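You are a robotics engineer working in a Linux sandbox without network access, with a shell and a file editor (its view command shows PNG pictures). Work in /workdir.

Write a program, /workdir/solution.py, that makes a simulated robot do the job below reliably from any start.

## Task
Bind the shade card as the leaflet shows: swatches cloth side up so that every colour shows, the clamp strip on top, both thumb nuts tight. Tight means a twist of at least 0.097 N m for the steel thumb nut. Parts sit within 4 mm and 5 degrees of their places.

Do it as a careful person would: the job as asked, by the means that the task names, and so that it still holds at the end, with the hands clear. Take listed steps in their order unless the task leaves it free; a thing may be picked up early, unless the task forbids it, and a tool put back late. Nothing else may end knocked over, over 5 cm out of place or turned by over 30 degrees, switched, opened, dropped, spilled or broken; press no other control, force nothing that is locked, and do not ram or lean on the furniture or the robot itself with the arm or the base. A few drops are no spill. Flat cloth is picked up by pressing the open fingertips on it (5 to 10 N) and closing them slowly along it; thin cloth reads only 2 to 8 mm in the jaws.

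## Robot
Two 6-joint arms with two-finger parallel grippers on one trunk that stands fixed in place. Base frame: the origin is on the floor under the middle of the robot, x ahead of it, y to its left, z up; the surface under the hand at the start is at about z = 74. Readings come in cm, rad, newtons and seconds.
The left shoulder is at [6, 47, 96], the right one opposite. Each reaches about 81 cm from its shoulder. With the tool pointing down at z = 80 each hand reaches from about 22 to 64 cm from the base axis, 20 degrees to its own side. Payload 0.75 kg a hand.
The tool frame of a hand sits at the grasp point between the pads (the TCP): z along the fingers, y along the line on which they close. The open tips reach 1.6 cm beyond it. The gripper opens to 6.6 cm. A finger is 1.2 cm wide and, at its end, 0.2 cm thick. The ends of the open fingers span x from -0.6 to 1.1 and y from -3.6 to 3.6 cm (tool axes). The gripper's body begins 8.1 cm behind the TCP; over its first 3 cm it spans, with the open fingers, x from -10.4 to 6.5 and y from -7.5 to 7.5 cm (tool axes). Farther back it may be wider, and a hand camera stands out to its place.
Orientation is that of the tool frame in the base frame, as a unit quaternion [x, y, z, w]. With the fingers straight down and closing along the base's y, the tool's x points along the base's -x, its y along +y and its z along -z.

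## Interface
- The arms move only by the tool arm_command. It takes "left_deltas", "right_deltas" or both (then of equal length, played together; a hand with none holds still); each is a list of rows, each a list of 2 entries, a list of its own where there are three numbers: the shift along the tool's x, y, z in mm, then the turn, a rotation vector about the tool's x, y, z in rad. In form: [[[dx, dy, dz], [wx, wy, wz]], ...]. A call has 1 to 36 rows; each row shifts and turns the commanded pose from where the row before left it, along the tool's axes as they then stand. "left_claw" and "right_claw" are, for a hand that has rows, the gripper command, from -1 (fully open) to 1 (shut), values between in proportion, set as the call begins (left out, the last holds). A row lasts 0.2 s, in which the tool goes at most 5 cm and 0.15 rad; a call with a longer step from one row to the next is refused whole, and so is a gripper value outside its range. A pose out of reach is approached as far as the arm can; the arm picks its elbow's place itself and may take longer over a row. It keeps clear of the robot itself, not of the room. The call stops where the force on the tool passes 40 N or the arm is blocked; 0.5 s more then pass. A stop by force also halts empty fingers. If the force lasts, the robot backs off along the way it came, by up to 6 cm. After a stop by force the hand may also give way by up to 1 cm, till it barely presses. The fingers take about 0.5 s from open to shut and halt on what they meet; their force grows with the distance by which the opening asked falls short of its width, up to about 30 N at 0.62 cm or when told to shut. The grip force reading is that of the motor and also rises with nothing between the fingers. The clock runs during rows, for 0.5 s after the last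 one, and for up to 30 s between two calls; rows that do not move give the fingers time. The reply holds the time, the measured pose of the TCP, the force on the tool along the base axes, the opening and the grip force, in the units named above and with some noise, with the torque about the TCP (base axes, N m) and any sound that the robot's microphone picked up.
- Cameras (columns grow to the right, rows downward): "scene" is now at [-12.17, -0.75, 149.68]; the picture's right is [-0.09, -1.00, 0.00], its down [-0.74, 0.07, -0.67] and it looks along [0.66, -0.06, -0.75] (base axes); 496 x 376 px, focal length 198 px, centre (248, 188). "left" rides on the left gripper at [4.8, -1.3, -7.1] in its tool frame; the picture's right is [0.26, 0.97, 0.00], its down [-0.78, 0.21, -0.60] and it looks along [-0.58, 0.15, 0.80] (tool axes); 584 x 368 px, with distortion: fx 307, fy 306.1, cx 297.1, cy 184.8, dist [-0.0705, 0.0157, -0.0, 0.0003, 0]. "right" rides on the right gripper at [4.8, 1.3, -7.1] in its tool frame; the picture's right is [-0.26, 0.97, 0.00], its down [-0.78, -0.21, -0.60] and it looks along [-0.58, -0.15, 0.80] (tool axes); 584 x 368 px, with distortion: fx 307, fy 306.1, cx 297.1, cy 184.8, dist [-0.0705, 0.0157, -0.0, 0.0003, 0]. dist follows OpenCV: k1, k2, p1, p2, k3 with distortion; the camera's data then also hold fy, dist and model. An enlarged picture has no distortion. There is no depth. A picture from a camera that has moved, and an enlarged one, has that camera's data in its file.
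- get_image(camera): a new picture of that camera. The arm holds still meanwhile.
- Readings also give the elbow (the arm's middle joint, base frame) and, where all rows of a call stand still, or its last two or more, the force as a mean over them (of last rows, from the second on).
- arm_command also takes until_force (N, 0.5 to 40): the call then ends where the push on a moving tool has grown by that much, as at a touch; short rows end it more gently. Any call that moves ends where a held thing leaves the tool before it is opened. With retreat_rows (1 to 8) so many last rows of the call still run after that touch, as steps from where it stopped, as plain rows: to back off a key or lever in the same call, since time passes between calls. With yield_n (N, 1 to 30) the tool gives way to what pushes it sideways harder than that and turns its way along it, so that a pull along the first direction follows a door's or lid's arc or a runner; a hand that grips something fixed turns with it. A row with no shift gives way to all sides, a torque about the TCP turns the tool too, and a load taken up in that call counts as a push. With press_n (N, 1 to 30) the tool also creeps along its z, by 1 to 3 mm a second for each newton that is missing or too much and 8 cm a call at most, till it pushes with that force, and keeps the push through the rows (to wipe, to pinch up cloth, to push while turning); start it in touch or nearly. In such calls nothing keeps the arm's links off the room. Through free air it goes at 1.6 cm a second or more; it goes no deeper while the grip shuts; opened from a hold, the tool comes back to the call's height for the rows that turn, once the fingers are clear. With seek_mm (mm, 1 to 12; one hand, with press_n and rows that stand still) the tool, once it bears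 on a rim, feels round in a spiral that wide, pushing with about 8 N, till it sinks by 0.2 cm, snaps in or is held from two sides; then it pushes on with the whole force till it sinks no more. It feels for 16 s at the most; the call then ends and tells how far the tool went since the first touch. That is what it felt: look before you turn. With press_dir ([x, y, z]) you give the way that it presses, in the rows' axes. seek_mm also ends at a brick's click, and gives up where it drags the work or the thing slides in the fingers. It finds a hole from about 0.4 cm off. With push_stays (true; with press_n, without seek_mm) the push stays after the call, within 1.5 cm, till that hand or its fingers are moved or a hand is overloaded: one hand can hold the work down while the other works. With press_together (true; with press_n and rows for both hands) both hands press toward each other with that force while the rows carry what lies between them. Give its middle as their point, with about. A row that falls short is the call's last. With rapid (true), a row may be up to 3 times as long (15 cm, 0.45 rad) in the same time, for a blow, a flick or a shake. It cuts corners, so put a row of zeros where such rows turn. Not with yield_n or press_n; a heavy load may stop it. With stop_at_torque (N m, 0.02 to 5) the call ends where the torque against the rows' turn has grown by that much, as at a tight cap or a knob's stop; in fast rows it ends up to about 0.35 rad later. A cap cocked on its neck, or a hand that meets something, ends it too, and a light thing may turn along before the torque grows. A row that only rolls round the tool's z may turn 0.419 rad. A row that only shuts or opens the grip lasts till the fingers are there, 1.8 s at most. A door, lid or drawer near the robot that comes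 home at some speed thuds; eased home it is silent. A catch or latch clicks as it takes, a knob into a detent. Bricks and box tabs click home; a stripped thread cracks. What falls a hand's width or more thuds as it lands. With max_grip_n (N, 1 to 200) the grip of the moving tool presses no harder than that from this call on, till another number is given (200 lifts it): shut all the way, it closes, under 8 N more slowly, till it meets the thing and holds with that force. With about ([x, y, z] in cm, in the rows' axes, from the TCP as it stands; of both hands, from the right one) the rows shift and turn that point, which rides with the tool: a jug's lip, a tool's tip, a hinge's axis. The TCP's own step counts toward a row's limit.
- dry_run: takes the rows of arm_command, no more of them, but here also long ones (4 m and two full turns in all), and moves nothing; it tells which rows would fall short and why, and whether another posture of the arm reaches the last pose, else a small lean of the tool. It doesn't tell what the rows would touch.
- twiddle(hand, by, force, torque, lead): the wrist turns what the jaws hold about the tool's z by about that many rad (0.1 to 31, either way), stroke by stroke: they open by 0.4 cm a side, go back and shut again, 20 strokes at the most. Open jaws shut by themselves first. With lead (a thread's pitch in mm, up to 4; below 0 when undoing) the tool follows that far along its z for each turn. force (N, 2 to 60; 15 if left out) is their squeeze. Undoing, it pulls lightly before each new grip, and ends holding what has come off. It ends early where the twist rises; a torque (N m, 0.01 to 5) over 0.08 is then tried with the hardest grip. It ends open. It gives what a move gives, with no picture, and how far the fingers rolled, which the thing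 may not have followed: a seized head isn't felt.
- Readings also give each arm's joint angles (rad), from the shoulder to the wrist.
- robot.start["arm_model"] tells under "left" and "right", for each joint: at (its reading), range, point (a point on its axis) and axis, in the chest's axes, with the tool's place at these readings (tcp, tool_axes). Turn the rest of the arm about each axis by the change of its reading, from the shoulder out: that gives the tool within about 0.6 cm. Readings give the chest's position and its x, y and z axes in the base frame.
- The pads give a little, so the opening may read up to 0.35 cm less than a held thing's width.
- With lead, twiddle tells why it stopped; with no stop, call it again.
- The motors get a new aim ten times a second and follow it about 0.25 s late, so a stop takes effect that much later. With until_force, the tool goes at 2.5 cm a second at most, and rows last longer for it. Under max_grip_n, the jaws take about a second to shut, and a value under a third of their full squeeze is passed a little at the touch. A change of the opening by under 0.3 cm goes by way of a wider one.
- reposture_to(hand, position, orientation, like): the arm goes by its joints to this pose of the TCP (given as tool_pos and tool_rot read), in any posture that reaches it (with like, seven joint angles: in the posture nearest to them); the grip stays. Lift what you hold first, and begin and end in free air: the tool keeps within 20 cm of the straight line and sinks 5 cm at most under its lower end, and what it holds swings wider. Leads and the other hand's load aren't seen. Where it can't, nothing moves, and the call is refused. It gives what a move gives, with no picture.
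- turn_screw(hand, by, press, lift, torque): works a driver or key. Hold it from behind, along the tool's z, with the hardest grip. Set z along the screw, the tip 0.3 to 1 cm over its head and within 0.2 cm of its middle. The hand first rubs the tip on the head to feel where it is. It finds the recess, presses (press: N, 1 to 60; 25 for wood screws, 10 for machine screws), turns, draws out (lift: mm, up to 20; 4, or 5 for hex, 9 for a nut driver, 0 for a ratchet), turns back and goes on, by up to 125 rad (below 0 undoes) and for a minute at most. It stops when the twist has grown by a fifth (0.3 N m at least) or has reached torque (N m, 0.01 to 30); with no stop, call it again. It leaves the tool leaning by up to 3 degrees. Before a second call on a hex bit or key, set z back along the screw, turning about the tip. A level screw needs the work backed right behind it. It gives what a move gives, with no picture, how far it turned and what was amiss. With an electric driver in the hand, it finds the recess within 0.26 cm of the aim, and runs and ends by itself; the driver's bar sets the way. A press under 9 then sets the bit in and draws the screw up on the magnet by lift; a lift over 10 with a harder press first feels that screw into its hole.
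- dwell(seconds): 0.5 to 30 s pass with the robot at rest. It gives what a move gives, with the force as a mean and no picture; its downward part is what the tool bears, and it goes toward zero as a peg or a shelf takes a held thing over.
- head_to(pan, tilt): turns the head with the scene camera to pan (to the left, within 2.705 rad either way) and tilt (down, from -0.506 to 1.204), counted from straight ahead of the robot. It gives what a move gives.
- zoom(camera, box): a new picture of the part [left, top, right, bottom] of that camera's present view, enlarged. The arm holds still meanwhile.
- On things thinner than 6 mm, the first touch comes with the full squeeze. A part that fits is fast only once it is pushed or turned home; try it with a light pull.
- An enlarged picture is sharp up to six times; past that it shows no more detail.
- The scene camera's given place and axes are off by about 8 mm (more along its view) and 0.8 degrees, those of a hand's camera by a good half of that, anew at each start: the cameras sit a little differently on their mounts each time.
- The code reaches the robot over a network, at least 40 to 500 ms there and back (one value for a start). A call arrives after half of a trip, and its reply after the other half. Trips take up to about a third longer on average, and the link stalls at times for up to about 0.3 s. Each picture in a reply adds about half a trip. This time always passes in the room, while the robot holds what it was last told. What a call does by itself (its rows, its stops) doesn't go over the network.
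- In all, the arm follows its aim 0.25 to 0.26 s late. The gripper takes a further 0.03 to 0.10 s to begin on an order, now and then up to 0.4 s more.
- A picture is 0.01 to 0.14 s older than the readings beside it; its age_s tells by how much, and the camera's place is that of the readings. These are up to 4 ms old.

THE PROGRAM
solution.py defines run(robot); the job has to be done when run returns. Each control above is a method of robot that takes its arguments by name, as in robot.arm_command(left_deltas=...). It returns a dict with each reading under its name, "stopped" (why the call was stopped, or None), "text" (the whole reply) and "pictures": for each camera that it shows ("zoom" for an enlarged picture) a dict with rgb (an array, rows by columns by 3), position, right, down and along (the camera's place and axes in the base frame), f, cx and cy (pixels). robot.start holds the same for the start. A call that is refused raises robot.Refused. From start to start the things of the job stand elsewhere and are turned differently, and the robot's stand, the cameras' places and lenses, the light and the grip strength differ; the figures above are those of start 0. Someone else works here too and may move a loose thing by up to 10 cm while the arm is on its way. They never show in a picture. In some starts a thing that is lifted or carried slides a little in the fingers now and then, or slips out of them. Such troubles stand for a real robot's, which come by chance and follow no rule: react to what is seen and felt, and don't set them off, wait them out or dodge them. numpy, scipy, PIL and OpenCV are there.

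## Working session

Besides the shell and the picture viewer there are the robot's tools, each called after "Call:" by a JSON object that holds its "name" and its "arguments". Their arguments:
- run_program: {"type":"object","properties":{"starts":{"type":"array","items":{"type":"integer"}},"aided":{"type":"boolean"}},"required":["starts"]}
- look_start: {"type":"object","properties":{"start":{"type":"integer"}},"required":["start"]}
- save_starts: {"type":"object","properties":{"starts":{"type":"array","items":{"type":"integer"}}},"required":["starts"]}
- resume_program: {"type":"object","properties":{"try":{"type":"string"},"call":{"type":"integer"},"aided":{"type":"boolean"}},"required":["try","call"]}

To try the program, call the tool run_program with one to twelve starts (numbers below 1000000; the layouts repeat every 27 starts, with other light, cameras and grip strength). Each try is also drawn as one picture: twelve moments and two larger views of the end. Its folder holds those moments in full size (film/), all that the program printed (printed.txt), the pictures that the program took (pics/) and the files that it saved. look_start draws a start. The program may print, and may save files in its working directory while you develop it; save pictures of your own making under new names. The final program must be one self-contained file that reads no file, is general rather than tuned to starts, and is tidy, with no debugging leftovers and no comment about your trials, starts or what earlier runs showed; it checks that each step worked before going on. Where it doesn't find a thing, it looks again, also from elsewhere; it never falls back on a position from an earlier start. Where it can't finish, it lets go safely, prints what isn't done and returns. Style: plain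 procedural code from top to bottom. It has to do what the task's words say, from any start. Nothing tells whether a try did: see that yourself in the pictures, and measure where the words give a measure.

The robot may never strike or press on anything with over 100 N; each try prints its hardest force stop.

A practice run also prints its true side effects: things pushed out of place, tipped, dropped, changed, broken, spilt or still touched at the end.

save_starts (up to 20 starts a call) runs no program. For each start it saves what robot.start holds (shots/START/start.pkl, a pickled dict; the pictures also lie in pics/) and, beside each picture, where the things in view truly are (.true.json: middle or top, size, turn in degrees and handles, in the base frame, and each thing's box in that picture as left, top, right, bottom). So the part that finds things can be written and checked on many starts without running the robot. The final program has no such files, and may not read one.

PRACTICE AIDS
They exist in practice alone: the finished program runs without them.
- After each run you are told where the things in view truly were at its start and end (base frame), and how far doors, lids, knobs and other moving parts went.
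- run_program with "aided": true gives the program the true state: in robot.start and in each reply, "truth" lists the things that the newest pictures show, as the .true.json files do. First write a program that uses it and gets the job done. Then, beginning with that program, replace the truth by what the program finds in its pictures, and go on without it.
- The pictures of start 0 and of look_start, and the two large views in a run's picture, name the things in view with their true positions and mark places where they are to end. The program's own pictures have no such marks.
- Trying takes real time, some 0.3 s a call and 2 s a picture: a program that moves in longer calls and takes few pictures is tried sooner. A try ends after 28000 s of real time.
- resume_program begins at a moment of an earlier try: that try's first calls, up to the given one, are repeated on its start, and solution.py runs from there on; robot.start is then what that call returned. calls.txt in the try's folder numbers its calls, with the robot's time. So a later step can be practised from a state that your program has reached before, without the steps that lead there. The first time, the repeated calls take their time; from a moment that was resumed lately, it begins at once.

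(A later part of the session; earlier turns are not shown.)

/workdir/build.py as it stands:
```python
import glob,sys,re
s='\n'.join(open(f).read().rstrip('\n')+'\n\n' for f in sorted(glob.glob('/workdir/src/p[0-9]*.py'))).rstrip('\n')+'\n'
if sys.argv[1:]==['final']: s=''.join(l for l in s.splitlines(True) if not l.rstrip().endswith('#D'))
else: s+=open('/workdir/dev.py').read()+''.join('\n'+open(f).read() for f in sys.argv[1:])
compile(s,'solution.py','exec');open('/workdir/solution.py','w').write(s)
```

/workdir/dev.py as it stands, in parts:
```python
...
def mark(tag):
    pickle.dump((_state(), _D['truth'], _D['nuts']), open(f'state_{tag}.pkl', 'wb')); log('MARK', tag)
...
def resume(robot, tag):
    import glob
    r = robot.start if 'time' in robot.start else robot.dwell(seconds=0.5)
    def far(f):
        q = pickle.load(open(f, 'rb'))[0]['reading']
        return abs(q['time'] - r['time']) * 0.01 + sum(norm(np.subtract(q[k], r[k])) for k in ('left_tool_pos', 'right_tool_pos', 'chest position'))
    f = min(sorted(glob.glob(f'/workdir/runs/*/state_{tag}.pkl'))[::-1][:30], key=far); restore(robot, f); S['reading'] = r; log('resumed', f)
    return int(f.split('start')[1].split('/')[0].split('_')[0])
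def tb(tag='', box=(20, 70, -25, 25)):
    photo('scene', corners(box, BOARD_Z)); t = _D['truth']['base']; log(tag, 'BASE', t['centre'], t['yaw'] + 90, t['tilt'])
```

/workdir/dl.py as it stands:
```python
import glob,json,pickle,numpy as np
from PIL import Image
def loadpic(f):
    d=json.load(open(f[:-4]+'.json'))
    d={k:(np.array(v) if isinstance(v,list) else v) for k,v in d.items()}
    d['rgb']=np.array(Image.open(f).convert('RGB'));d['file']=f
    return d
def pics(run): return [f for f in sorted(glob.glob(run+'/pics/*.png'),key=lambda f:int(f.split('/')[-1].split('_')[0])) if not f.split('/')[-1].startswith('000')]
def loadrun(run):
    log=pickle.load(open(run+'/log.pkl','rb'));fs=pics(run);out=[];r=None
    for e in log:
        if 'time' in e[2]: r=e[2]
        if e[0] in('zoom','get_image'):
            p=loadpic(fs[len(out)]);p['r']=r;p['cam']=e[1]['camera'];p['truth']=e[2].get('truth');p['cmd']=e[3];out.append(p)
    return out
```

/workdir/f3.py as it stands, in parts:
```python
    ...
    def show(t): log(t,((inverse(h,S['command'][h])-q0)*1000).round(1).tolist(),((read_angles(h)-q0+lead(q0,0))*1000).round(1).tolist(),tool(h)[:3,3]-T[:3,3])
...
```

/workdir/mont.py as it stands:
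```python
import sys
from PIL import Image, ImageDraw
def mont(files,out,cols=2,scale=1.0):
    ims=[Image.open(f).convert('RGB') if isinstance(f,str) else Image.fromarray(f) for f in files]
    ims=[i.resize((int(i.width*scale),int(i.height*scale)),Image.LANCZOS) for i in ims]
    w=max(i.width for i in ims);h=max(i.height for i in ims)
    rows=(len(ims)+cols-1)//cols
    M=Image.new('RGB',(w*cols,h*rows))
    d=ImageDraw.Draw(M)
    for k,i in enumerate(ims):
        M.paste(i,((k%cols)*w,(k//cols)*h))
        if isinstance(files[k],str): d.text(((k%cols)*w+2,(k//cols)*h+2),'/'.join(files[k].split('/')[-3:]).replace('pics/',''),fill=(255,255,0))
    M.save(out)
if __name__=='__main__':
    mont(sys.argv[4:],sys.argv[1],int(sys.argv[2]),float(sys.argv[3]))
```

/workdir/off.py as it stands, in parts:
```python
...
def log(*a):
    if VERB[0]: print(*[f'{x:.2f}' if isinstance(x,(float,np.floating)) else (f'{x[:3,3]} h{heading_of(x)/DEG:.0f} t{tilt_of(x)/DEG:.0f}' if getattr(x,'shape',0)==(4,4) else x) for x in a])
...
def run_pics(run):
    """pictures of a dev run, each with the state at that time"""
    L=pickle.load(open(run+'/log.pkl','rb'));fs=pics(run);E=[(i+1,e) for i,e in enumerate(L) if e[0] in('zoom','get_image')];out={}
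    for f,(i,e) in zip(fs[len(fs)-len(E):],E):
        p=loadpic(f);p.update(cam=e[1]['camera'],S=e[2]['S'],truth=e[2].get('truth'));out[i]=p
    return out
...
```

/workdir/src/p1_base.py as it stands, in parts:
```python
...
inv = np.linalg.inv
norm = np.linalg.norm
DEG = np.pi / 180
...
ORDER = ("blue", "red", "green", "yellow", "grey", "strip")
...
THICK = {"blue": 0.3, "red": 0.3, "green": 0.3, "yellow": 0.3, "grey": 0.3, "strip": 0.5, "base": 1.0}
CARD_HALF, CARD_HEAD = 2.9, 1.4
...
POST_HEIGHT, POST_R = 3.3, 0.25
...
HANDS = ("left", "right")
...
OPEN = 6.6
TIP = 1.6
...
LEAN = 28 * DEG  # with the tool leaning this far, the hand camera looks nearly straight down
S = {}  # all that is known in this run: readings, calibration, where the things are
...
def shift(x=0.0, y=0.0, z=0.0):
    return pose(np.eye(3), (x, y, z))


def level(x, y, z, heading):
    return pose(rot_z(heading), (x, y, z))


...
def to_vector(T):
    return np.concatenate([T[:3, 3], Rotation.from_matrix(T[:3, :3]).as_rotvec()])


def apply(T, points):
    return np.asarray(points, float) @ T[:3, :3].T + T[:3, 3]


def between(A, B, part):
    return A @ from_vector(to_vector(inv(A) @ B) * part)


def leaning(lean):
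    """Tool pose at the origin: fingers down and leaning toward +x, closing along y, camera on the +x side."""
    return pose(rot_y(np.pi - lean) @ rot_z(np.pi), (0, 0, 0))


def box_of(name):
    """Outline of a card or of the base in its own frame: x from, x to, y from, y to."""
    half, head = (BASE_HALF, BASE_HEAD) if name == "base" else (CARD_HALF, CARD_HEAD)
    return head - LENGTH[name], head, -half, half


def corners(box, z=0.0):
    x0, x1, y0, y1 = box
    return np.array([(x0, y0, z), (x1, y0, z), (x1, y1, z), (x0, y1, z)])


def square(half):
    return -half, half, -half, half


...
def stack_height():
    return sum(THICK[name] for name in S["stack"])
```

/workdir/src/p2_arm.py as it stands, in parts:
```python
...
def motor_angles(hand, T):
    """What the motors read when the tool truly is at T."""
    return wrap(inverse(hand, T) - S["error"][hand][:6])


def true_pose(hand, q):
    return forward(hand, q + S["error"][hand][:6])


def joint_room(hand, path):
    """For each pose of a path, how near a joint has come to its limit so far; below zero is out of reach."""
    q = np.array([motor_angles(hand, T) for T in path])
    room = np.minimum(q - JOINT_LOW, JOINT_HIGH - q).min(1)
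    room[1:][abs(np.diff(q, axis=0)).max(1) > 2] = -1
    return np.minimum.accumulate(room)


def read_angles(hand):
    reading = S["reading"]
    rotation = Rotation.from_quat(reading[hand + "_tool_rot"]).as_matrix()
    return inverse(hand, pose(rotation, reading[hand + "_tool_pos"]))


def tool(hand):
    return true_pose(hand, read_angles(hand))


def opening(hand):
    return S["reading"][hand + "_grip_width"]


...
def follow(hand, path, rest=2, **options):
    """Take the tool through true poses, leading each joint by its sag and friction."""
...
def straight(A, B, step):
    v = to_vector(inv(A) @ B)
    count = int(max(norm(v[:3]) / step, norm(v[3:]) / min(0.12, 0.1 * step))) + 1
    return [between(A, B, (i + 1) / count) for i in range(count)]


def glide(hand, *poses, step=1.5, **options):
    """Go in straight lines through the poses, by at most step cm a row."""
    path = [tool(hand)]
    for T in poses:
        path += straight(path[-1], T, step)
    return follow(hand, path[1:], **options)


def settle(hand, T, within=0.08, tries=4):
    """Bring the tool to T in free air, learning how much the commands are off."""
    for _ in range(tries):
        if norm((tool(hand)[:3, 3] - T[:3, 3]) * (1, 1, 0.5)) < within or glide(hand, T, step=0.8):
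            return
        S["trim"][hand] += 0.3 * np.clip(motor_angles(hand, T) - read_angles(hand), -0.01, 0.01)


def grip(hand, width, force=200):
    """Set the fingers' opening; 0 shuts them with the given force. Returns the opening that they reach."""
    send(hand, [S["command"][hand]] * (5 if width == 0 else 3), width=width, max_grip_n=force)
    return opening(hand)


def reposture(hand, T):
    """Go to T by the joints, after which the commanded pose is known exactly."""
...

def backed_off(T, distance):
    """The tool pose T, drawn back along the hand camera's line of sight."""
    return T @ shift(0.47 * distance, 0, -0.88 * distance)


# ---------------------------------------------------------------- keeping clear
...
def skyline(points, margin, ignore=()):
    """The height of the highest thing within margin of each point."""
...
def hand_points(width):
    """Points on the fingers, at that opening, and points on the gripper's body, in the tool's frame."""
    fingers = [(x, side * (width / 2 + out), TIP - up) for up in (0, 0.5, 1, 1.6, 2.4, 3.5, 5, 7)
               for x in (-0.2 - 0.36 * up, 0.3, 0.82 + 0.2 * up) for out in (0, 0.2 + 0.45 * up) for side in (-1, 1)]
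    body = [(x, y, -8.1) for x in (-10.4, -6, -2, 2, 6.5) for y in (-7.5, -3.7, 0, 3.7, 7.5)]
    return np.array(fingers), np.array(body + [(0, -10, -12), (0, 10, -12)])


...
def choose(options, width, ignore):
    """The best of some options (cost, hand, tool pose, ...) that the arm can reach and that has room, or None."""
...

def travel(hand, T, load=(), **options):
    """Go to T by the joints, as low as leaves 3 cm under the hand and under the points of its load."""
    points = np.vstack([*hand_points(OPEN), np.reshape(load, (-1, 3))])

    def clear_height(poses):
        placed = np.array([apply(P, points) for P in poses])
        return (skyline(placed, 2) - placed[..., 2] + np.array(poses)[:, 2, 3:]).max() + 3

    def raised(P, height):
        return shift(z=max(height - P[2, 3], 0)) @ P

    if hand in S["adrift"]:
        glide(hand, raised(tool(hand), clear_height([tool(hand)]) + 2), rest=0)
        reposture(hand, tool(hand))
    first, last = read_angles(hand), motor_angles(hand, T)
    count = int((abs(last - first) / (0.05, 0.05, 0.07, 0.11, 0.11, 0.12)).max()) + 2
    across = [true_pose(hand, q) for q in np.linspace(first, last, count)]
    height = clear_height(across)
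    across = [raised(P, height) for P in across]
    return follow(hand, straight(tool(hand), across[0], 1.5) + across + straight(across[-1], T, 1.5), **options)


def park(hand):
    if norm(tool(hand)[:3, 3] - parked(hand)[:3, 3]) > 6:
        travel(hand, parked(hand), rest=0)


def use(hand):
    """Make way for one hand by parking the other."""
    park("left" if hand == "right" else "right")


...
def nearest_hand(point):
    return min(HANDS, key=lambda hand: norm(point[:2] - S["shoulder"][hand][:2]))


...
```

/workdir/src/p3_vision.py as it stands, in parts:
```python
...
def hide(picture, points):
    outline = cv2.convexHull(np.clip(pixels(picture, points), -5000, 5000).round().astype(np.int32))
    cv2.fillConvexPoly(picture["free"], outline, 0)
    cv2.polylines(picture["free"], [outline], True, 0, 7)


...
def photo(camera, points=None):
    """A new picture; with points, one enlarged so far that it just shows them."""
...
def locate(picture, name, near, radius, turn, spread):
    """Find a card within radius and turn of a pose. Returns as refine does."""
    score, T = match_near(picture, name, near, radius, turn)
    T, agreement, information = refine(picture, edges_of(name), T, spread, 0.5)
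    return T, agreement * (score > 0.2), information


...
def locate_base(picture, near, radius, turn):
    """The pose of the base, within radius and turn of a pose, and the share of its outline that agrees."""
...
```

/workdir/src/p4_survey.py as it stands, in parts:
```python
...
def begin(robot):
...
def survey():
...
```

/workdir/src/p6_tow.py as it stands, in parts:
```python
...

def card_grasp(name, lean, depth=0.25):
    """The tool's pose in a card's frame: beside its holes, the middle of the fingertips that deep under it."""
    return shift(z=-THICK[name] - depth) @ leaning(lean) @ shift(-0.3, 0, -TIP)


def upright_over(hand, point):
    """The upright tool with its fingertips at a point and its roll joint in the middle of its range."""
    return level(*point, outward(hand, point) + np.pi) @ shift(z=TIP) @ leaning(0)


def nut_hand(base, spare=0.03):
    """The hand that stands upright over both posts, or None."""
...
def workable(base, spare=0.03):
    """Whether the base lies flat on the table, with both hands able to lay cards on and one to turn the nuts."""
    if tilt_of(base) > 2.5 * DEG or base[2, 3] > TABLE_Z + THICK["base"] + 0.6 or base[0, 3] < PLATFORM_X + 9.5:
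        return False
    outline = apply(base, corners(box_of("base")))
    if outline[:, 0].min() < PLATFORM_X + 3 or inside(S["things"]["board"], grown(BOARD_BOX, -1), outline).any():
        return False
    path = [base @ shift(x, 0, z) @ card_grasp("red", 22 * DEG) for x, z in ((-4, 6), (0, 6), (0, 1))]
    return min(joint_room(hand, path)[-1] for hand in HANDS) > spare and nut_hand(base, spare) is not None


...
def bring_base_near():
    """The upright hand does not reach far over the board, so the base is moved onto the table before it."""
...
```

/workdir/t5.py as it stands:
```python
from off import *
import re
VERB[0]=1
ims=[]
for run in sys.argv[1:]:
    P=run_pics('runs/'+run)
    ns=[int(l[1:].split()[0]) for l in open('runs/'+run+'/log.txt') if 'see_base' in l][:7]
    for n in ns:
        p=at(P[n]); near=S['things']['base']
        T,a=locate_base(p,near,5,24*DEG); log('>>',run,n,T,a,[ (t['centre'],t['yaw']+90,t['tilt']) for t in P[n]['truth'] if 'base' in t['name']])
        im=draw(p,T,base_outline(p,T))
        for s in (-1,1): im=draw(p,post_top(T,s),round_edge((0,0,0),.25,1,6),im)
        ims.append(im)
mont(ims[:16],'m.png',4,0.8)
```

View /workdir/m.png

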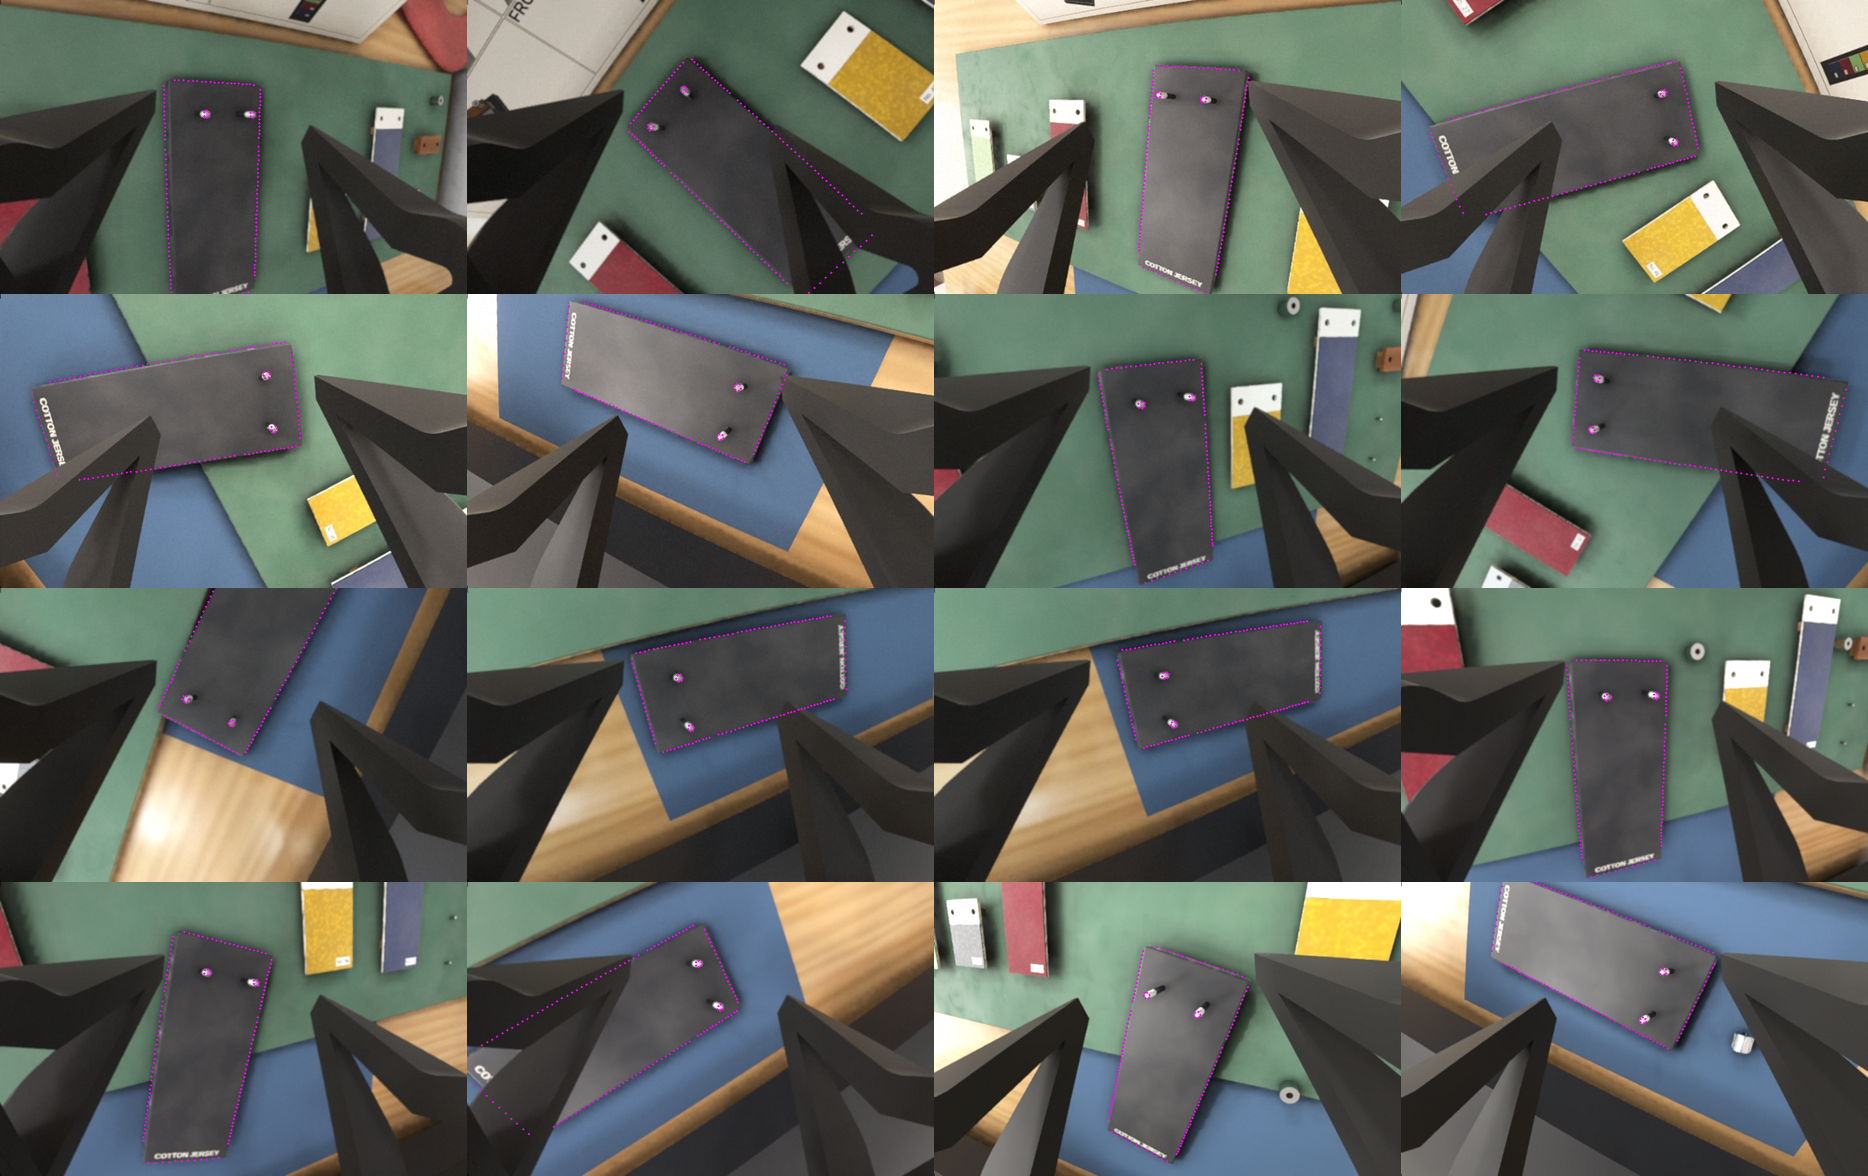

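```bash
cd /workdir
python - <<'E'
p='src/p2_arm.py'; s=open(p).read()
a=s.index('def travel('); b=s.index('def park(')
s=s[:a]+'''def overhead(poses, points):
    """The poses raised to one height, which leaves 3 cm under some points of the tool's frame all the way."""
    placed = np.array([apply(T, points) for T in poses])
    height = (skyline(placed, 2) - placed[..., 2] + np.array(poses)[:, 2, 3:]).max() + 3
    return [shift(z=max(height - T[2, 3], 0)) @ T for T in poses]


def travel(hand, T, load=(), **options):
    """Go to T over all that stands between. A load, given by points in the tool's frame, is carried level."""
    points = np.vstack([*hand_points(OPEN), np.reshape(load, (-1, 3))])
    if hand in S["adrift"]:
        glide(hand, shift(z=2) @ overhead([tool(hand)], points)[0], rest=0)
        reposture(hand, tool(hand))
    across = overhead([tool(hand)] + straight(tool(hand), T, 2.2), points)
    if not len(load) or joint_room(hand, across)[-1] < 0:
        first, last = read_angles(hand), motor_angles(hand, T)
        count = int((abs(last - first) / (0.05, 0.05, 0.07, 0.11, 0.11, 0.12)).max()) + 2
        across = overhead([true_pose(hand, q) for q in np.linspace(first, last, count)], points)
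    return follow(hand, straight(tool(hand), across[0], 1.5) + across + straight(across[-1], T, 1.5), **options)


'''+s[b:]
s=s.replace('\n\n\n\ndef backed_off','\n\n\ndef backed_off')
open(p,'w').write(s)
p='src/p6_tow.py'; s=open(p).read()
a=s.index('def card_grasp('); b=s.index('def upright_over')
s=s[:a]+'''def card_grasp(name, lean, depth=0.5):
    """The tool's pose in a card's frame: beside its holes, with the fingertips reaching that far below it."""
    return shift(z=0.5 * abs(np.sin(lean)) - THICK[name] - depth) @ leaning(lean) @ shift(-0.3, 0, -TIP)


def laying_room(hand, base, grasp):
    return joint_room(hand, [base @ shift(x, 0, z) @ grasp for x, z in ((-4, 6), (0, 6), (0, 1))])[-1]


'''+s[b:]
s=s.replace('''    path = [base @ shift(x, 0, z) @ card_grasp("red", 22 * DEG) for x, z in ((-4, 6), (0, 6), (0, 1))]
    return min(joint_room(hand, path)[-1] for hand in HANDS) > spare and nut_hand(base, spare) is not None''','''    room = min(laying_room(hand, base, card_grasp("red", 22 * DEG)) for hand in HANDS)
    return room > spare and nut_hand(base, spare) is not None''')
open(p,'w').write(s)
E
cat > src/p7_cards.py <<'E'
# ---------------------------------------------------------------- laying the cards on

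def choose_card_grasp(name):
    """The hand and the grasp with which a card can be both taken and laid on."""
    card, options = S["things"][name], []
    for lean in np.array([28, 22, 15, 8, 0, 36, -10]) * DEG:
        for depth, turn in ((0.5, 0), (0, 0), (0.5, np.pi), (0, np.pi)):
            grasp = level(0, 0, 0, turn) @ card_grasp(name, lean, depth)
            for hand in HANDS:
                room = laying_room(hand, S["things"]["base"], grasp)
                cost = abs(lean - LEAN) + (depth == 0) * (1 + 2 * abs(lean)) + 0.1 * turn + max(0.12 - room, 0)
                options += [(cost + 0.3 * (hand != nearest_hand(card[:3, 3])), hand, card @ grasp, grasp)] * int(room > 0)
    return choose(options, OPEN, [name])


def card_points(name, T):
    return apply(T, np.vstack([corners(box_of(name)), corners(box_of(name), -THICK[name])]))


def see_card(hand, name, radius):
    """Bring a card's pose up to date from the hand camera. Returns how far off it was; far, if it does not show."""
    near = S["things"].pop(name)
    T, agreement, _ = locate(photo(hand), name, near, radius, 5 * radius * DEG, [1, 1, 0.5, 0.05, 0.05, 0.2])
    log("see_card", name, agreement, to_vector(inv(near) @ T))  #D
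    if agreement < 0.6:
        return np.inf
    S["things"][name] = T
    return norm(apply(T, corners(square(3))) - apply(near, corners(square(3))), axis=1).max()


def take_card(name):
    """Take a card by its edges. Returns the hand that holds it and its pose in that hand, or None."""
    if name not in S["things"]:
        search_card(name)
    option = choose_card_grasp(name)
    if option is None:
        del S["things"][name]
        return None
    _, hand, T, grasp = option
    log("take", name, *option[:3])  #D
    use(hand)
    if travel(hand, backed_off(T, 7), width=OPEN) or see_card(hand, name, 3) > 2:
        return None
    glide(hand, backed_off(S["things"][name] @ grasp, 2))
    if see_card(hand, name, 1) > 1:
        return None
    T = S["things"][name] @ grasp
    settle(hand, backed_off(T, 1.5), within=0.15, tries=2)
    settle(hand, T, within=0.12, tries=3)
    log("at grasp", to_vector(inv(T) @ tool(hand)))  #D
    held = inv(tool(hand)) @ S["things"][name]
    if norm((tool(hand) - T)[:3, 3]) < 0.5 and holds_card(grip(hand, 0, 22)):
        del S["things"][name]
        return hand, shift(y=-held[1, 3]) @ held
    let_go(hand)
    return None


def holds_card(width):
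    return abs(width - 2 * CARD_HALF + 0.1) < 0.35


def let_go(hand, width=OPEN):
    grip(hand, width)
    glide(hand, shift(z=5) @ tool(hand), rest=0)


def sight_posts(hand, name, held):
    """From one picture, the pose of a card in the hand and that of the base; None for what does not show."""
    picture = photo(hand)
    card, agreement, _ = locate(picture, name, picture["tool"] @ held, 1, 0, [0.5, 0.1, 0.3, 0.03, 0.06, 0.02])
    hide(picture, card_points(name, card))
    base, plainness = locate_base(picture, S["things"]["base"], 1.5, 4 * DEG)
    log("in hand", agreement, to_vector(inv(picture["tool"] @ held) @ card), "base", plainness, to_vector(inv(S["things"]["base"]) @ base))  #D
    photo(hand, apply(base, corners((-4, 1.6, -3.1, 3.1), POST_HEIGHT)))  #D
    return inv(picture["tool"]) @ card if agreement > 0.5 else None, base if plainness > 0.3 else None


def lay_card(name, hand, held):
    """Thread the held card onto the posts and let it go. Returns whether it went down on them."""
    def holding_at(x, z):
        return S["things"]["base"] @ shift(x, 0, z + THICK[name]) @ inv(held)

    travel(hand, holding_at(-3.2, POST_HEIGHT + 0.7), load=card_points(name, held))
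    for _ in range(4):
        if not holds_card(opening(hand)):
            return False
        seen, base = sight_posts(hand, name, held)
        held, S["things"]["base"] = seen, base
        glide(hand, holding_at(0, POST_HEIGHT + 0.6), step=0.8)
        settle(hand, holding_at(0, POST_HEIGHT + 0.3))
        log("over", to_vector(inv(base) @ tool(hand) @ held))  #D
        photo(hand, apply(base, corners((-1.6, 1.6, -3.1, 3.1), POST_HEIGHT)))  #D
        glide(hand, holding_at(0, POST_HEIGHT - 0.9), step=0.15)
        log("down", to_vector(inv(base) @ tool(hand) @ held))  #D
        photo(hand, apply(base, corners((-1.6, 1.6, -3.1, 3.1), POST_HEIGHT)))  #D
        if (tool(hand) - holding_at(0, POST_HEIGHT - 0.5))[2, 3] < 0:
            glide(hand, holding_at(0, stack_height() + 0.65), step=0.3)
            log("low", to_vector(inv(base) @ tool(hand) @ held))  #D
            let_go(hand)
            return True
        glide(hand, holding_at(0, POST_HEIGHT + 0.7), holding_at(-3.2, POST_HEIGHT + 0.7), step=0.8)
    return False
E
cat > h2.py <<'E'
def clear_nuts_off(sweep): return False
def main(robot):
    if robot.start.get('time', 1) == 0:
        begin(robot); survey(); mark('cal')
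        bring_base_near(); mark('base')
    else: resume(robot, 'base')
    for name in ORDER:
        got = take_card(name) or take_card(name)
        if not lay_card(name, *got): break
        S['stack'].append(name); S['things'][name] = S['things']['base'] @ shift(z=stack_height())
        log('laid', see_card(got[0], name, 1))
    mark('cards')
    for h in HANDS: park(h)
    tb('end', (20, 40, -18, 18))
E
python build.py h2.py
```

```text
(no output)
```

Call:
{"name": "run_program", "arguments": {"starts": [14,7,19,26], "aided": true}}

```text
start 14: the program ran to its end; ended at 388 s after 174 calls; force stops 0; side effects: sc yellow is still touched; picture: runs/019_start14/film.png
truly, at the start (base frame, cm): shade card base middle [46.2, 2.7, 77.3], turned -92.0 degrees; blue swatch middle [55.0, -22.0, 76.6], turned -90.0 degrees; red swatch middle [55.0, 17.5, 76.6], turned -90.0 degrees; green swatch middle [53.0, 37.5, 76.6], turned -90.0 degrees; yellow swatch middle [52.0, -11.5, 76.6], turned -90.0 degrees; grey swatch middle [51.0, 27.5, 76.6], turned -90.0 degrees; clamp strip middle [59.0, -33.0, 76.6], turned -90.0 degrees; steel thumb nut middle [59.5, -28.0, 75.9], turned -99.0 degrees; steel thumb nut middle [58.2, -5.1, 75.9], turned -4.0 degrees; swatch board middle [55.0, 3.0, 75.2], turned -90.0 degrees
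truly, at the end (base frame, cm): shade card base middle [28.2, -2.1, 76.1], turned 180.0 degrees; blue swatch middle [28.2, -2.5, 75.4], turned 180.0 degrees; red swatch middle [28.3, -3.9, 75.7], turned 179.0 degrees; green swatch middle [28.2, -5.3, 76.0], turned 180.0 degrees; yellow swatch middle [28.1, -41.2, 95.3], turned -110.0 degrees; grey swatch middle [51.0, 27.5, 76.6], turned -90.0 degrees; clamp strip middle [59.0, -33.0, 76.6], turned -90.0 degrees; pink face towel middle [44.4, -52.6, 76.3], its own corners [[52.6, -52.9, 75.7], [50.3, -60.6, 74.7], [46.8, -62.8, 75.8], [36.8, -45.2, 81.9]], 38% lying open; towel basket middle [54.5, -53.6, 77.0], turned -90.0 degrees; green face towel middle [63.2, -54.0, 76.9], its own corners [[57.7, -46.2, 75.7], [62.2, -53.4, 74.7], [71.9, -62.7, 79.5], [63.5, -44.5, 76.9]], 29% lying open

start 7: the program ran to its end; ended at 387 s after 156 calls; force stops 0; side effects: sc red is still touched; picture: runs/019_start7/film.png
truly, at the start (base frame, cm): shade card base middle [43.8, 2.2, 77.3], turned 73.0 degrees; blue swatch middle [53.3, -21.7, 76.6], turned -88.0 degrees; red swatch middle [52.1, 17.8, 76.6], turned -88.0 degrees; green swatch middle [49.5, 37.8, 76.6], turned -88.0 degrees; yellow swatch middle [50.0, -11.2, 76.6], turned -88.0 degrees; grey swatch middle [47.8, 27.7, 76.6], turned -88.0 degrees; clamp strip middle [57.6, -32.5, 76.6], turned -88.0 degrees; steel thumb nut middle [54.6, -27.5, 75.9], turned 19.0 degrees; swatch board middle [52.5, 3.3, 75.2], turned -88.0 degrees; pink face towel middle [44.4, -52.6, 76.3], its own corners [[52.6, -52.9, 75.7], [50.3, -60.5, 74.7], [46.8, -62.8, 75.8], [36.8, -45.2, 81.9]], 38% lying open; towel basket middle [54.5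, -53.6, 77.0], turned -90.0 degrees; green face towel middle [63.2, -53.9, 76.9], its own corners [[57.7, -46.2, 75.7], [62.2, -53.4, 74.7], [71.9, -62.7, 79.5], [63.5, -44.5, 76.9]], 29% lying open
truly, at the end (base frame, cm): shade card base middle [29.1, 4.8, 76.1], turned 14.0 degrees; blue swatch middle [29.1, 5.2, 76.4], turned 14.0 degrees; red swatch middle [28.5, 4.2, 79.6], turned 14.0 degrees; green swatch middle [49.5, 37.8, 76.6], turned -88.0 degrees; yellow swatch middle [50.0, -11.3, 76.6], turned -88.0 degrees; clamp strip middle [57.6, -32.5, 76.6], turned -88.0 degrees; pink face towel middle [44.4, -52.6, 76.3], its own corners [[52.6, -52.9, 75.7], [50.3, -60.5, 74.7], [46.8, -62.8, 75.8], [36.8, -45.2, 81.9]], 38% lying open; swatch board middle [52.5, 3.3, 75.2], turned -88.0 degrees; towel basket middle [54.5, -53.6, 77.0], turned -90.0 degrees; green face towel middle [63.2, -53.9, 76.9], its own corners [[57.7, -46.2, 75.7], [62.2, -53.4, 74.7], [71.9, -62.7, 79.5], [63.5, -44.5, 76.9]], 29% lying open

start 19: the program ran to its end; ended at 232 s after 111 calls; force stops 0; side effects: sc red is still touched; picture: runs/019_start19/film.png
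truly, at the start (base frame, cm): shade card base middle [37.2, 13.3, 77.1], turned 170.0 degrees; blue swatch middle [54.2, -19.3, 76.6], turned -90.0 degrees; red swatch middle [54.4, 20.2, 76.6], turned -90.0 degrees; green swatch middle [52.4, 40.2, 76.6], turned -90.0 degrees; yellow swatch middle [51.3, -8.8, 76.6], turned -90.0 degrees; grey swatch middle [50.4, 30.2, 76.6], turned -90.0 degrees; clamp strip middle [58.2, -30.3, 76.6], turned -90.0 degrees; steel thumb nut middle [65.7, -35.9, 75.9], turned -178.0 degrees; steel thumb nut middle [47.0, -26.2, 75.9], turned 178.0 degrees; swatch board middle [54.3, 5.7, 75.2], turned -90.0 degrees
truly, at the end (base frame, cm): shade card base middle [29.5, -2.8, 76.1], turned 172.0 degrees; blue swatch middle [29.3, -3.1, 75.4], turned 172.0 degrees; red swatch middle [24.4, 39.7, 96.7], turned -71.0 degrees; green swatch middle [52.4, 40.2, 76.6], turned -90.0 degrees; yellow swatch middle [51.3, -8.8, 76.6], turned -90.0 degrees; grey swatch middle [50.4, 30.2, 76.6], turned -90.0 degrees; clamp strip middle [58.2, -30.3, 76.6], turned -90.0 degrees; pink face towel middle [44.4, -52.6, 76.3], its own corners [[52.6, -52.9, 75.7], [50.3, -60.5, 74.7], [46.8, -62.8, 75.8], [36.8, -45.2, 81.9]], 38% lying open; towel basket middle [54.5, -53.6, 77.0], turned -90.0 degrees; green face towel middle [63.2, -53.9, 76.9], its own corners [[57.7, -46.2, 75.7], [62.2, -53.4, 74.7], [71.9, -62.7, 79.5], [63.5, -44.5, 76.9]], 29% lying open

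start 26: the program ran to its end; ended at 328 s after 120 calls; force stops 0; side effects: sc red is still touched; picture: runs/019_start26/film.png
truly, at the start (base frame, cm): shade card base middle [46.1, 4.2, 77.3], turned -93.0 degrees; blue swatch middle [52.3, -18.7, 76.6], turned -92.0 degrees; red swatch middle [53.6, 20.8, 76.6], turned -92.0 degrees; green swatch middle [52.2, 40.8, 76.6], turned -92.0 degrees; yellow swatch middle [49.7, -8.1, 76.6], turned -92.0 degrees; grey swatch middle [49.9, 30.9, 76.6], turned -92.0 degrees; clamp strip middle [56.0, -29.8, 76.6], turned -92.0 degrees; steel thumb nut middle [49.3, -31.1, 75.9], turned 126.0 degrees; steel thumb nut middle [45.7, -37.1, 75.9], turned -144.0 degrees; swatch board middle [53.1, 6.3, 75.2], turned -92.0 degrees; pink face towel middle [44.4, -52.6, 76.3], its own corners [[52.6, -52.9, 75.7], [50.3, -60.5, 74.7], [46.8, -62.8, 75.8], [36.8, -45.2, 81.9]], 38% lying open
truly, at the end (base frame, cm): shade card base middle [29.5, -1.6, 76.1], turned 171.0 degrees; blue swatch middle [29.5, -2.0, 75.4], turned 171.0 degrees; red swatch middle [24.6, 39.6, 96.6], turned -69.0 degrees; green swatch middle [52.2, 40.8, 76.6], turned -92.0 degrees; yellow swatch middle [49.7, -8.1, 76.6], turned -92.0 degrees; grey swatch middle [49.9, 30.9, 76.6], turned -92.0 degrees; clamp strip middle [56.0, -29.8, 76.6], turned -92.0 degrees; pink face towel middle [44.4, -52.6, 76.3], its own corners [[52.6, -52.9, 75.7], [50.3, -60.5, 74.7], [46.8, -62.8, 75.8], [36.8, -45.2, 81.9]], 38% lying open; towel basket middle [54.5, -53.6, 77.0], turned -90.0 degrees; green face towel middle [63.2, -53.9, 76.9], its own corners [[57.7, -46.2, 75.7], [62.2, -53.4, 74.7], [71.9, -62.7, 79.5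], [63.5, -44.5, 76.9]], 29% lying open
```

```bash
cd /workdir && for s in 14 19; do echo == $s; sed -n '/MARK base/,$p' runs/019_start$s/log.txt | grep -v candidate | cut -c1-150; done
```

```text
== 14
[54 153s] MARK base
[54 153s] take blue 0.00 right [ 61.61 -22.04  77.41] h0.1 t152.0
[57 165s] see_card blue 0.95 [ 0.07 -0.16 -0.08 -0.26 -0.43 -0.35]
[59 168s] see_card blue 0.99 [ 0.   -0.08 -0.06  0.31  0.23 -0.08]
[62 173s] at grasp [ 0.09 -0.01 -0.03 -0.09  0.33  0.05]
[65 182s] in hand 1.00 [-0.01  0.01  0.01 -0.7  -0.07 -0.1 ] base 0.79 [ 0.15 -0.17  0.   -0.    0.   -0.08]
[68 186s] over [-0.05  0.04  3.92  0.07  0.16 -0.07]
[70 190s] down [ 0.04 -0.04  2.67 -0.11 -0.19  0.08]
[72 192s] low [ 0.06 -0.07  0.89 -0.17 -0.3   0.16]
[75 196s] see_card blue 0.98 [ 0.1  -0.09  0.04  0.23 -1.14  0.19]
[75 196s] laid 0.16
[75 196s] take red 0.00 left [60.22 17.64 77.41] h-0.1 t152.0
[78 209s] see_card red 1.00 [ 0.08  0.15  0.    0.57  0.09 -0.1 ]
[80 211s] see_card red 0.98 [ 0.06 -0.03 -0.13 -0.07  0.03  0.1 ]
[82 215s] at grasp [ 0.01 -0.01 -0.03  0.2  -0.01 -0.11]
[86 228s] in hand 0.91 [-0.16 -0.02 -0.1  -0.68 -0.19  0.32] base 0.77 [ 0.06  0.    0.09  0.   -0.   -0.21]
[90 234s] over [-0.04 -0.01  3.98 -0.15  0.17  0.01]
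[92 238s] down [ 0.04 -0.07  2.66 -0.15 -0.19 -0.1 ]
[94 240s] low [ 0.25  0.07  2.11  0.1  -0.6  -0.13]
[97 243s] see_card red 0.99 [ 0.1   0.12  0.15  0.33 -0.6  -0.43]
[97 243s] laid 0.26
[97 243s] take green 0.00 left [56.87 37.64 77.41] h-0.3 t152.0
[100 255s] see_card green 1.00 [ 0.05  0.1  -0.08 -0.76  0.27  0.11]
[102 258s] see_card green 1.00 [ 0.03  0.04 -0.08 -0.33  0.2   0.02]
[104 262s] at grasp [0.08 0.03 0.06 0.03 0.36 0.27]
[108 276s] in hand 1.00 [-0.11  0.02  0.01  0.22 -0.04  0.07] base 0.73 [ 0.14  0.1   0.02  0.   -0.    0.11]
[112 282s] over [ 0.   -0.05  3.89 -0.11 -0.02 -0.01]
[114 285s] down [ 0.12  0.08  3.26  0.12 -0.46  0.04]
[117 288s] in hand 0.97 [-0.01  0.02 -0.06 -1.13  0.32  0.03] base 0.74 [ 0.01  0.    0.01 -0.    0.   -0.01]
[120 293s] over [-0.    0.04  3.87  0.05 -0.08 -0.06]
[122 296s] down [ 0.07  0.06  2.86  0.13 -0.19 -0.13]
[124 299s] low [ 0.1   0.11  2.2  -0.01 -0.38  0.41]
[127 302s] see_card green 1.00 [-0.    0.12  1.35 -0.66 -6.05  0.14]
[127 302s] laid 1.71
[127 302s] take yellow 0.00 right [ 54.49 -11.42  77.41] h-0.2 t152.0
[131 320s] see_card yellow 1.00 [ 0.04 -0.24 -0.13 -0.04  0.22 -0.26]
[133 322s] see_card yellow 1.00 [ 0.06 -0.01 -0.06  0.11  0.17 -0.02]
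[137 329s] at grasp [-0.17 -0.    0.16  0.2  -0.16 -0.12]
[140 336s] in hand 1.00 [-0.   -0.    0.03 -0.24 -0.21 -0.29] base 0.72 [ 0.69  0.5  -0.12 -0.    0.    0.17]
[143 341s] over [ 0.04 -0.04  3.88 -0.07  0.07 -0.21]
[145 344s] down [-0.1   0.07  3.39  0.3  -0.02  0.02]
[148 347s] in hand 0.91 [ 0.   -0.03  0.01  0.2   0.23 -0.04] base 0.82 [-0.59 -0.55  0.05  0.   -0.    0.02]
[153 354s] over [ 0.01  0.05  3.94  0.15  0.04 -0.06]
[155 358s] down [ 0.01  0.09  3.36  0.48 -0.08 -0.26]
[158 361s] in hand 0.98 [-0.    0.02 -0.03  0.14 -0.17  0.02] base 0.79 [-0.03 -0.01  0.   -0.   -0.    0.04]
[160 364s] over [-0.02  0.    3.98 -0.03 -0.2   0.19]
[162 367s] down [ 0.05  0.01  3.33  0.49 -0.41 -0.46]
[165 370s] in hand 0.97 [ 0.   -0.    0.    0.1  -0.05 -0.  ] base 0.79 [-0.    0.    0.01  0.    0.   -0.01]
[168 375s] over [ 0.05 -0.02  4.01  0.01 -0.19  0.11]
[170 378s] down [ 0.03  0.04  3.32  0.66 -0.21 -0.36]
[172 381s] MARK cards
[174 388s] end BASE [28.2, -2.1, 76.1] 270.00 0
[174 388s] real 509.92 cpu 10.77
== 19
[45 116s] MARK base
[45 116s] take blue 0.00 right [ 61.69 -19.14  77.41] h0.1 t152.0
[47 121s] see_card blue 0.97 [ 0.01 -0.07 -0.1  -0.   -0.25 -0.12]
[49 123s] see_card blue 1.00 [ 0.08 -0.01 -0.01  0.41  0.14  0.  ]
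[51 127s] at grasp [ 0.04 -0.02  0.05  0.14  0.11 -0.17]
[54 135s] in hand 1.00 [-0.01  0.    0.03 -0.12 -0.19  0.2 ] base 0.94 [-0.02 -0.08 -0.    0.01 -0.03  0.14]
[57 139s] over [ 0.01  0.02  3.98  0.12 -0.01 -0.1 ]
[59 142s] down [-0.03 -0.1   2.88 -0.07 -0.01  0.04]
[61 145s] low [-0.   -0.03  1.16 -0.14 -0.13  0.16]
[64 148s] see_card blue 0.98 [-0.01 -0.08  0.25  0.14 -0.54  0.25]
[64 148s] laid 0.30
[64 148s] take red 0.00 left [60.43 20.56 77.41] h-0.3 t152.0
[67 160s] see_card red 1.00 [ 0.1  -0.06  0.06 -0.19  0.03  0.05]
[69 162s] see_card red 0.98 [-0.05 -0.04 -0.06 -0.36 -0.29  0.17]
[71 166s] at grasp [ 0.04 -0.01 -0.12 -0.08 -0.05  0.06]
[75 179s] in hand 0.95 [-0.06  0.01  0.01 -1.15 -0.02 -0.65] base 0.72 [ 0.22  0.08  0.02 -0.    0.   -0.46]
[78 183s] over [-0.06  0.02  3.85 -0.13  0.16  0.3 ]
[80 186s] down [ 0.34  0.2   3.88  0.4  -1.04  0.03]
[83 189s] in hand 0.92 [ 0.    0.    0.01 -0.11 -0.06 -0.02] base 0.74 [ 0.01 -0.    0.01 -0.    0.    0.04]
[86 193s] over [-0.01  0.02  3.94 -0.04  0.06 -0.19]
[88 197s] down [ 0.27  0.27  3.89  0.5  -0.7   0.13]
[91 199s] in hand 0.94 [-0.    0.   -0.01 -0.15 -0.05  0.  ] base 0.73 [-0.02  0.02 -0.02  0.   -0.   -0.01]
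[94 204s] over [-0.04  0.06  3.92 -0.08  0.15  0.01]
[96 207s] down [ 0.35  0.28  3.91  0.57 -1.01  0.25]
[99 209s] in hand 0.95 [ 0.   -0.    0.    0.04  0.03  0.01] base 0.73 [ 0.04 -0.01  0.   -0.    0.    0.02]
[104 216s] over [ 0.06  0.05  3.87  0.01 -0.4   0.22]
[106 220s] down [ 0.43  0.27  3.88  0.49 -0.97  0.07]
[108 222s] MARK cards
[111 232s] end BASE [29.5, -2.8, 76.1] 262.00 0
[111 232s] real 294.53 cpu 7.16
```

```bash
cd /workdir && cat > vw.py <<'E'
# view pictures of a run: vw.py cols scale run:n,n,n run:n
from off import *
ims=[]
for a in sys.argv[3:]:
    run,ns=a.split(':'); P=run_pics('runs/'+run)
    for n in ns.split(','):
        n=max(k for k in P if k<=int(n)); im=P[n]['rgb'].copy(); cv2.putText(im,f'{run} {n}',(4,14),0,.5,(255,255,0),1); ims.append(im)
mont(ims,'m.png',int(sys.argv[1]),float(sys.argv[2]))
E
python vw.py 3 0.9 019_start19:55,58,60,76,79,81 019_start14:127,149,156
```

```text
(no output)
```

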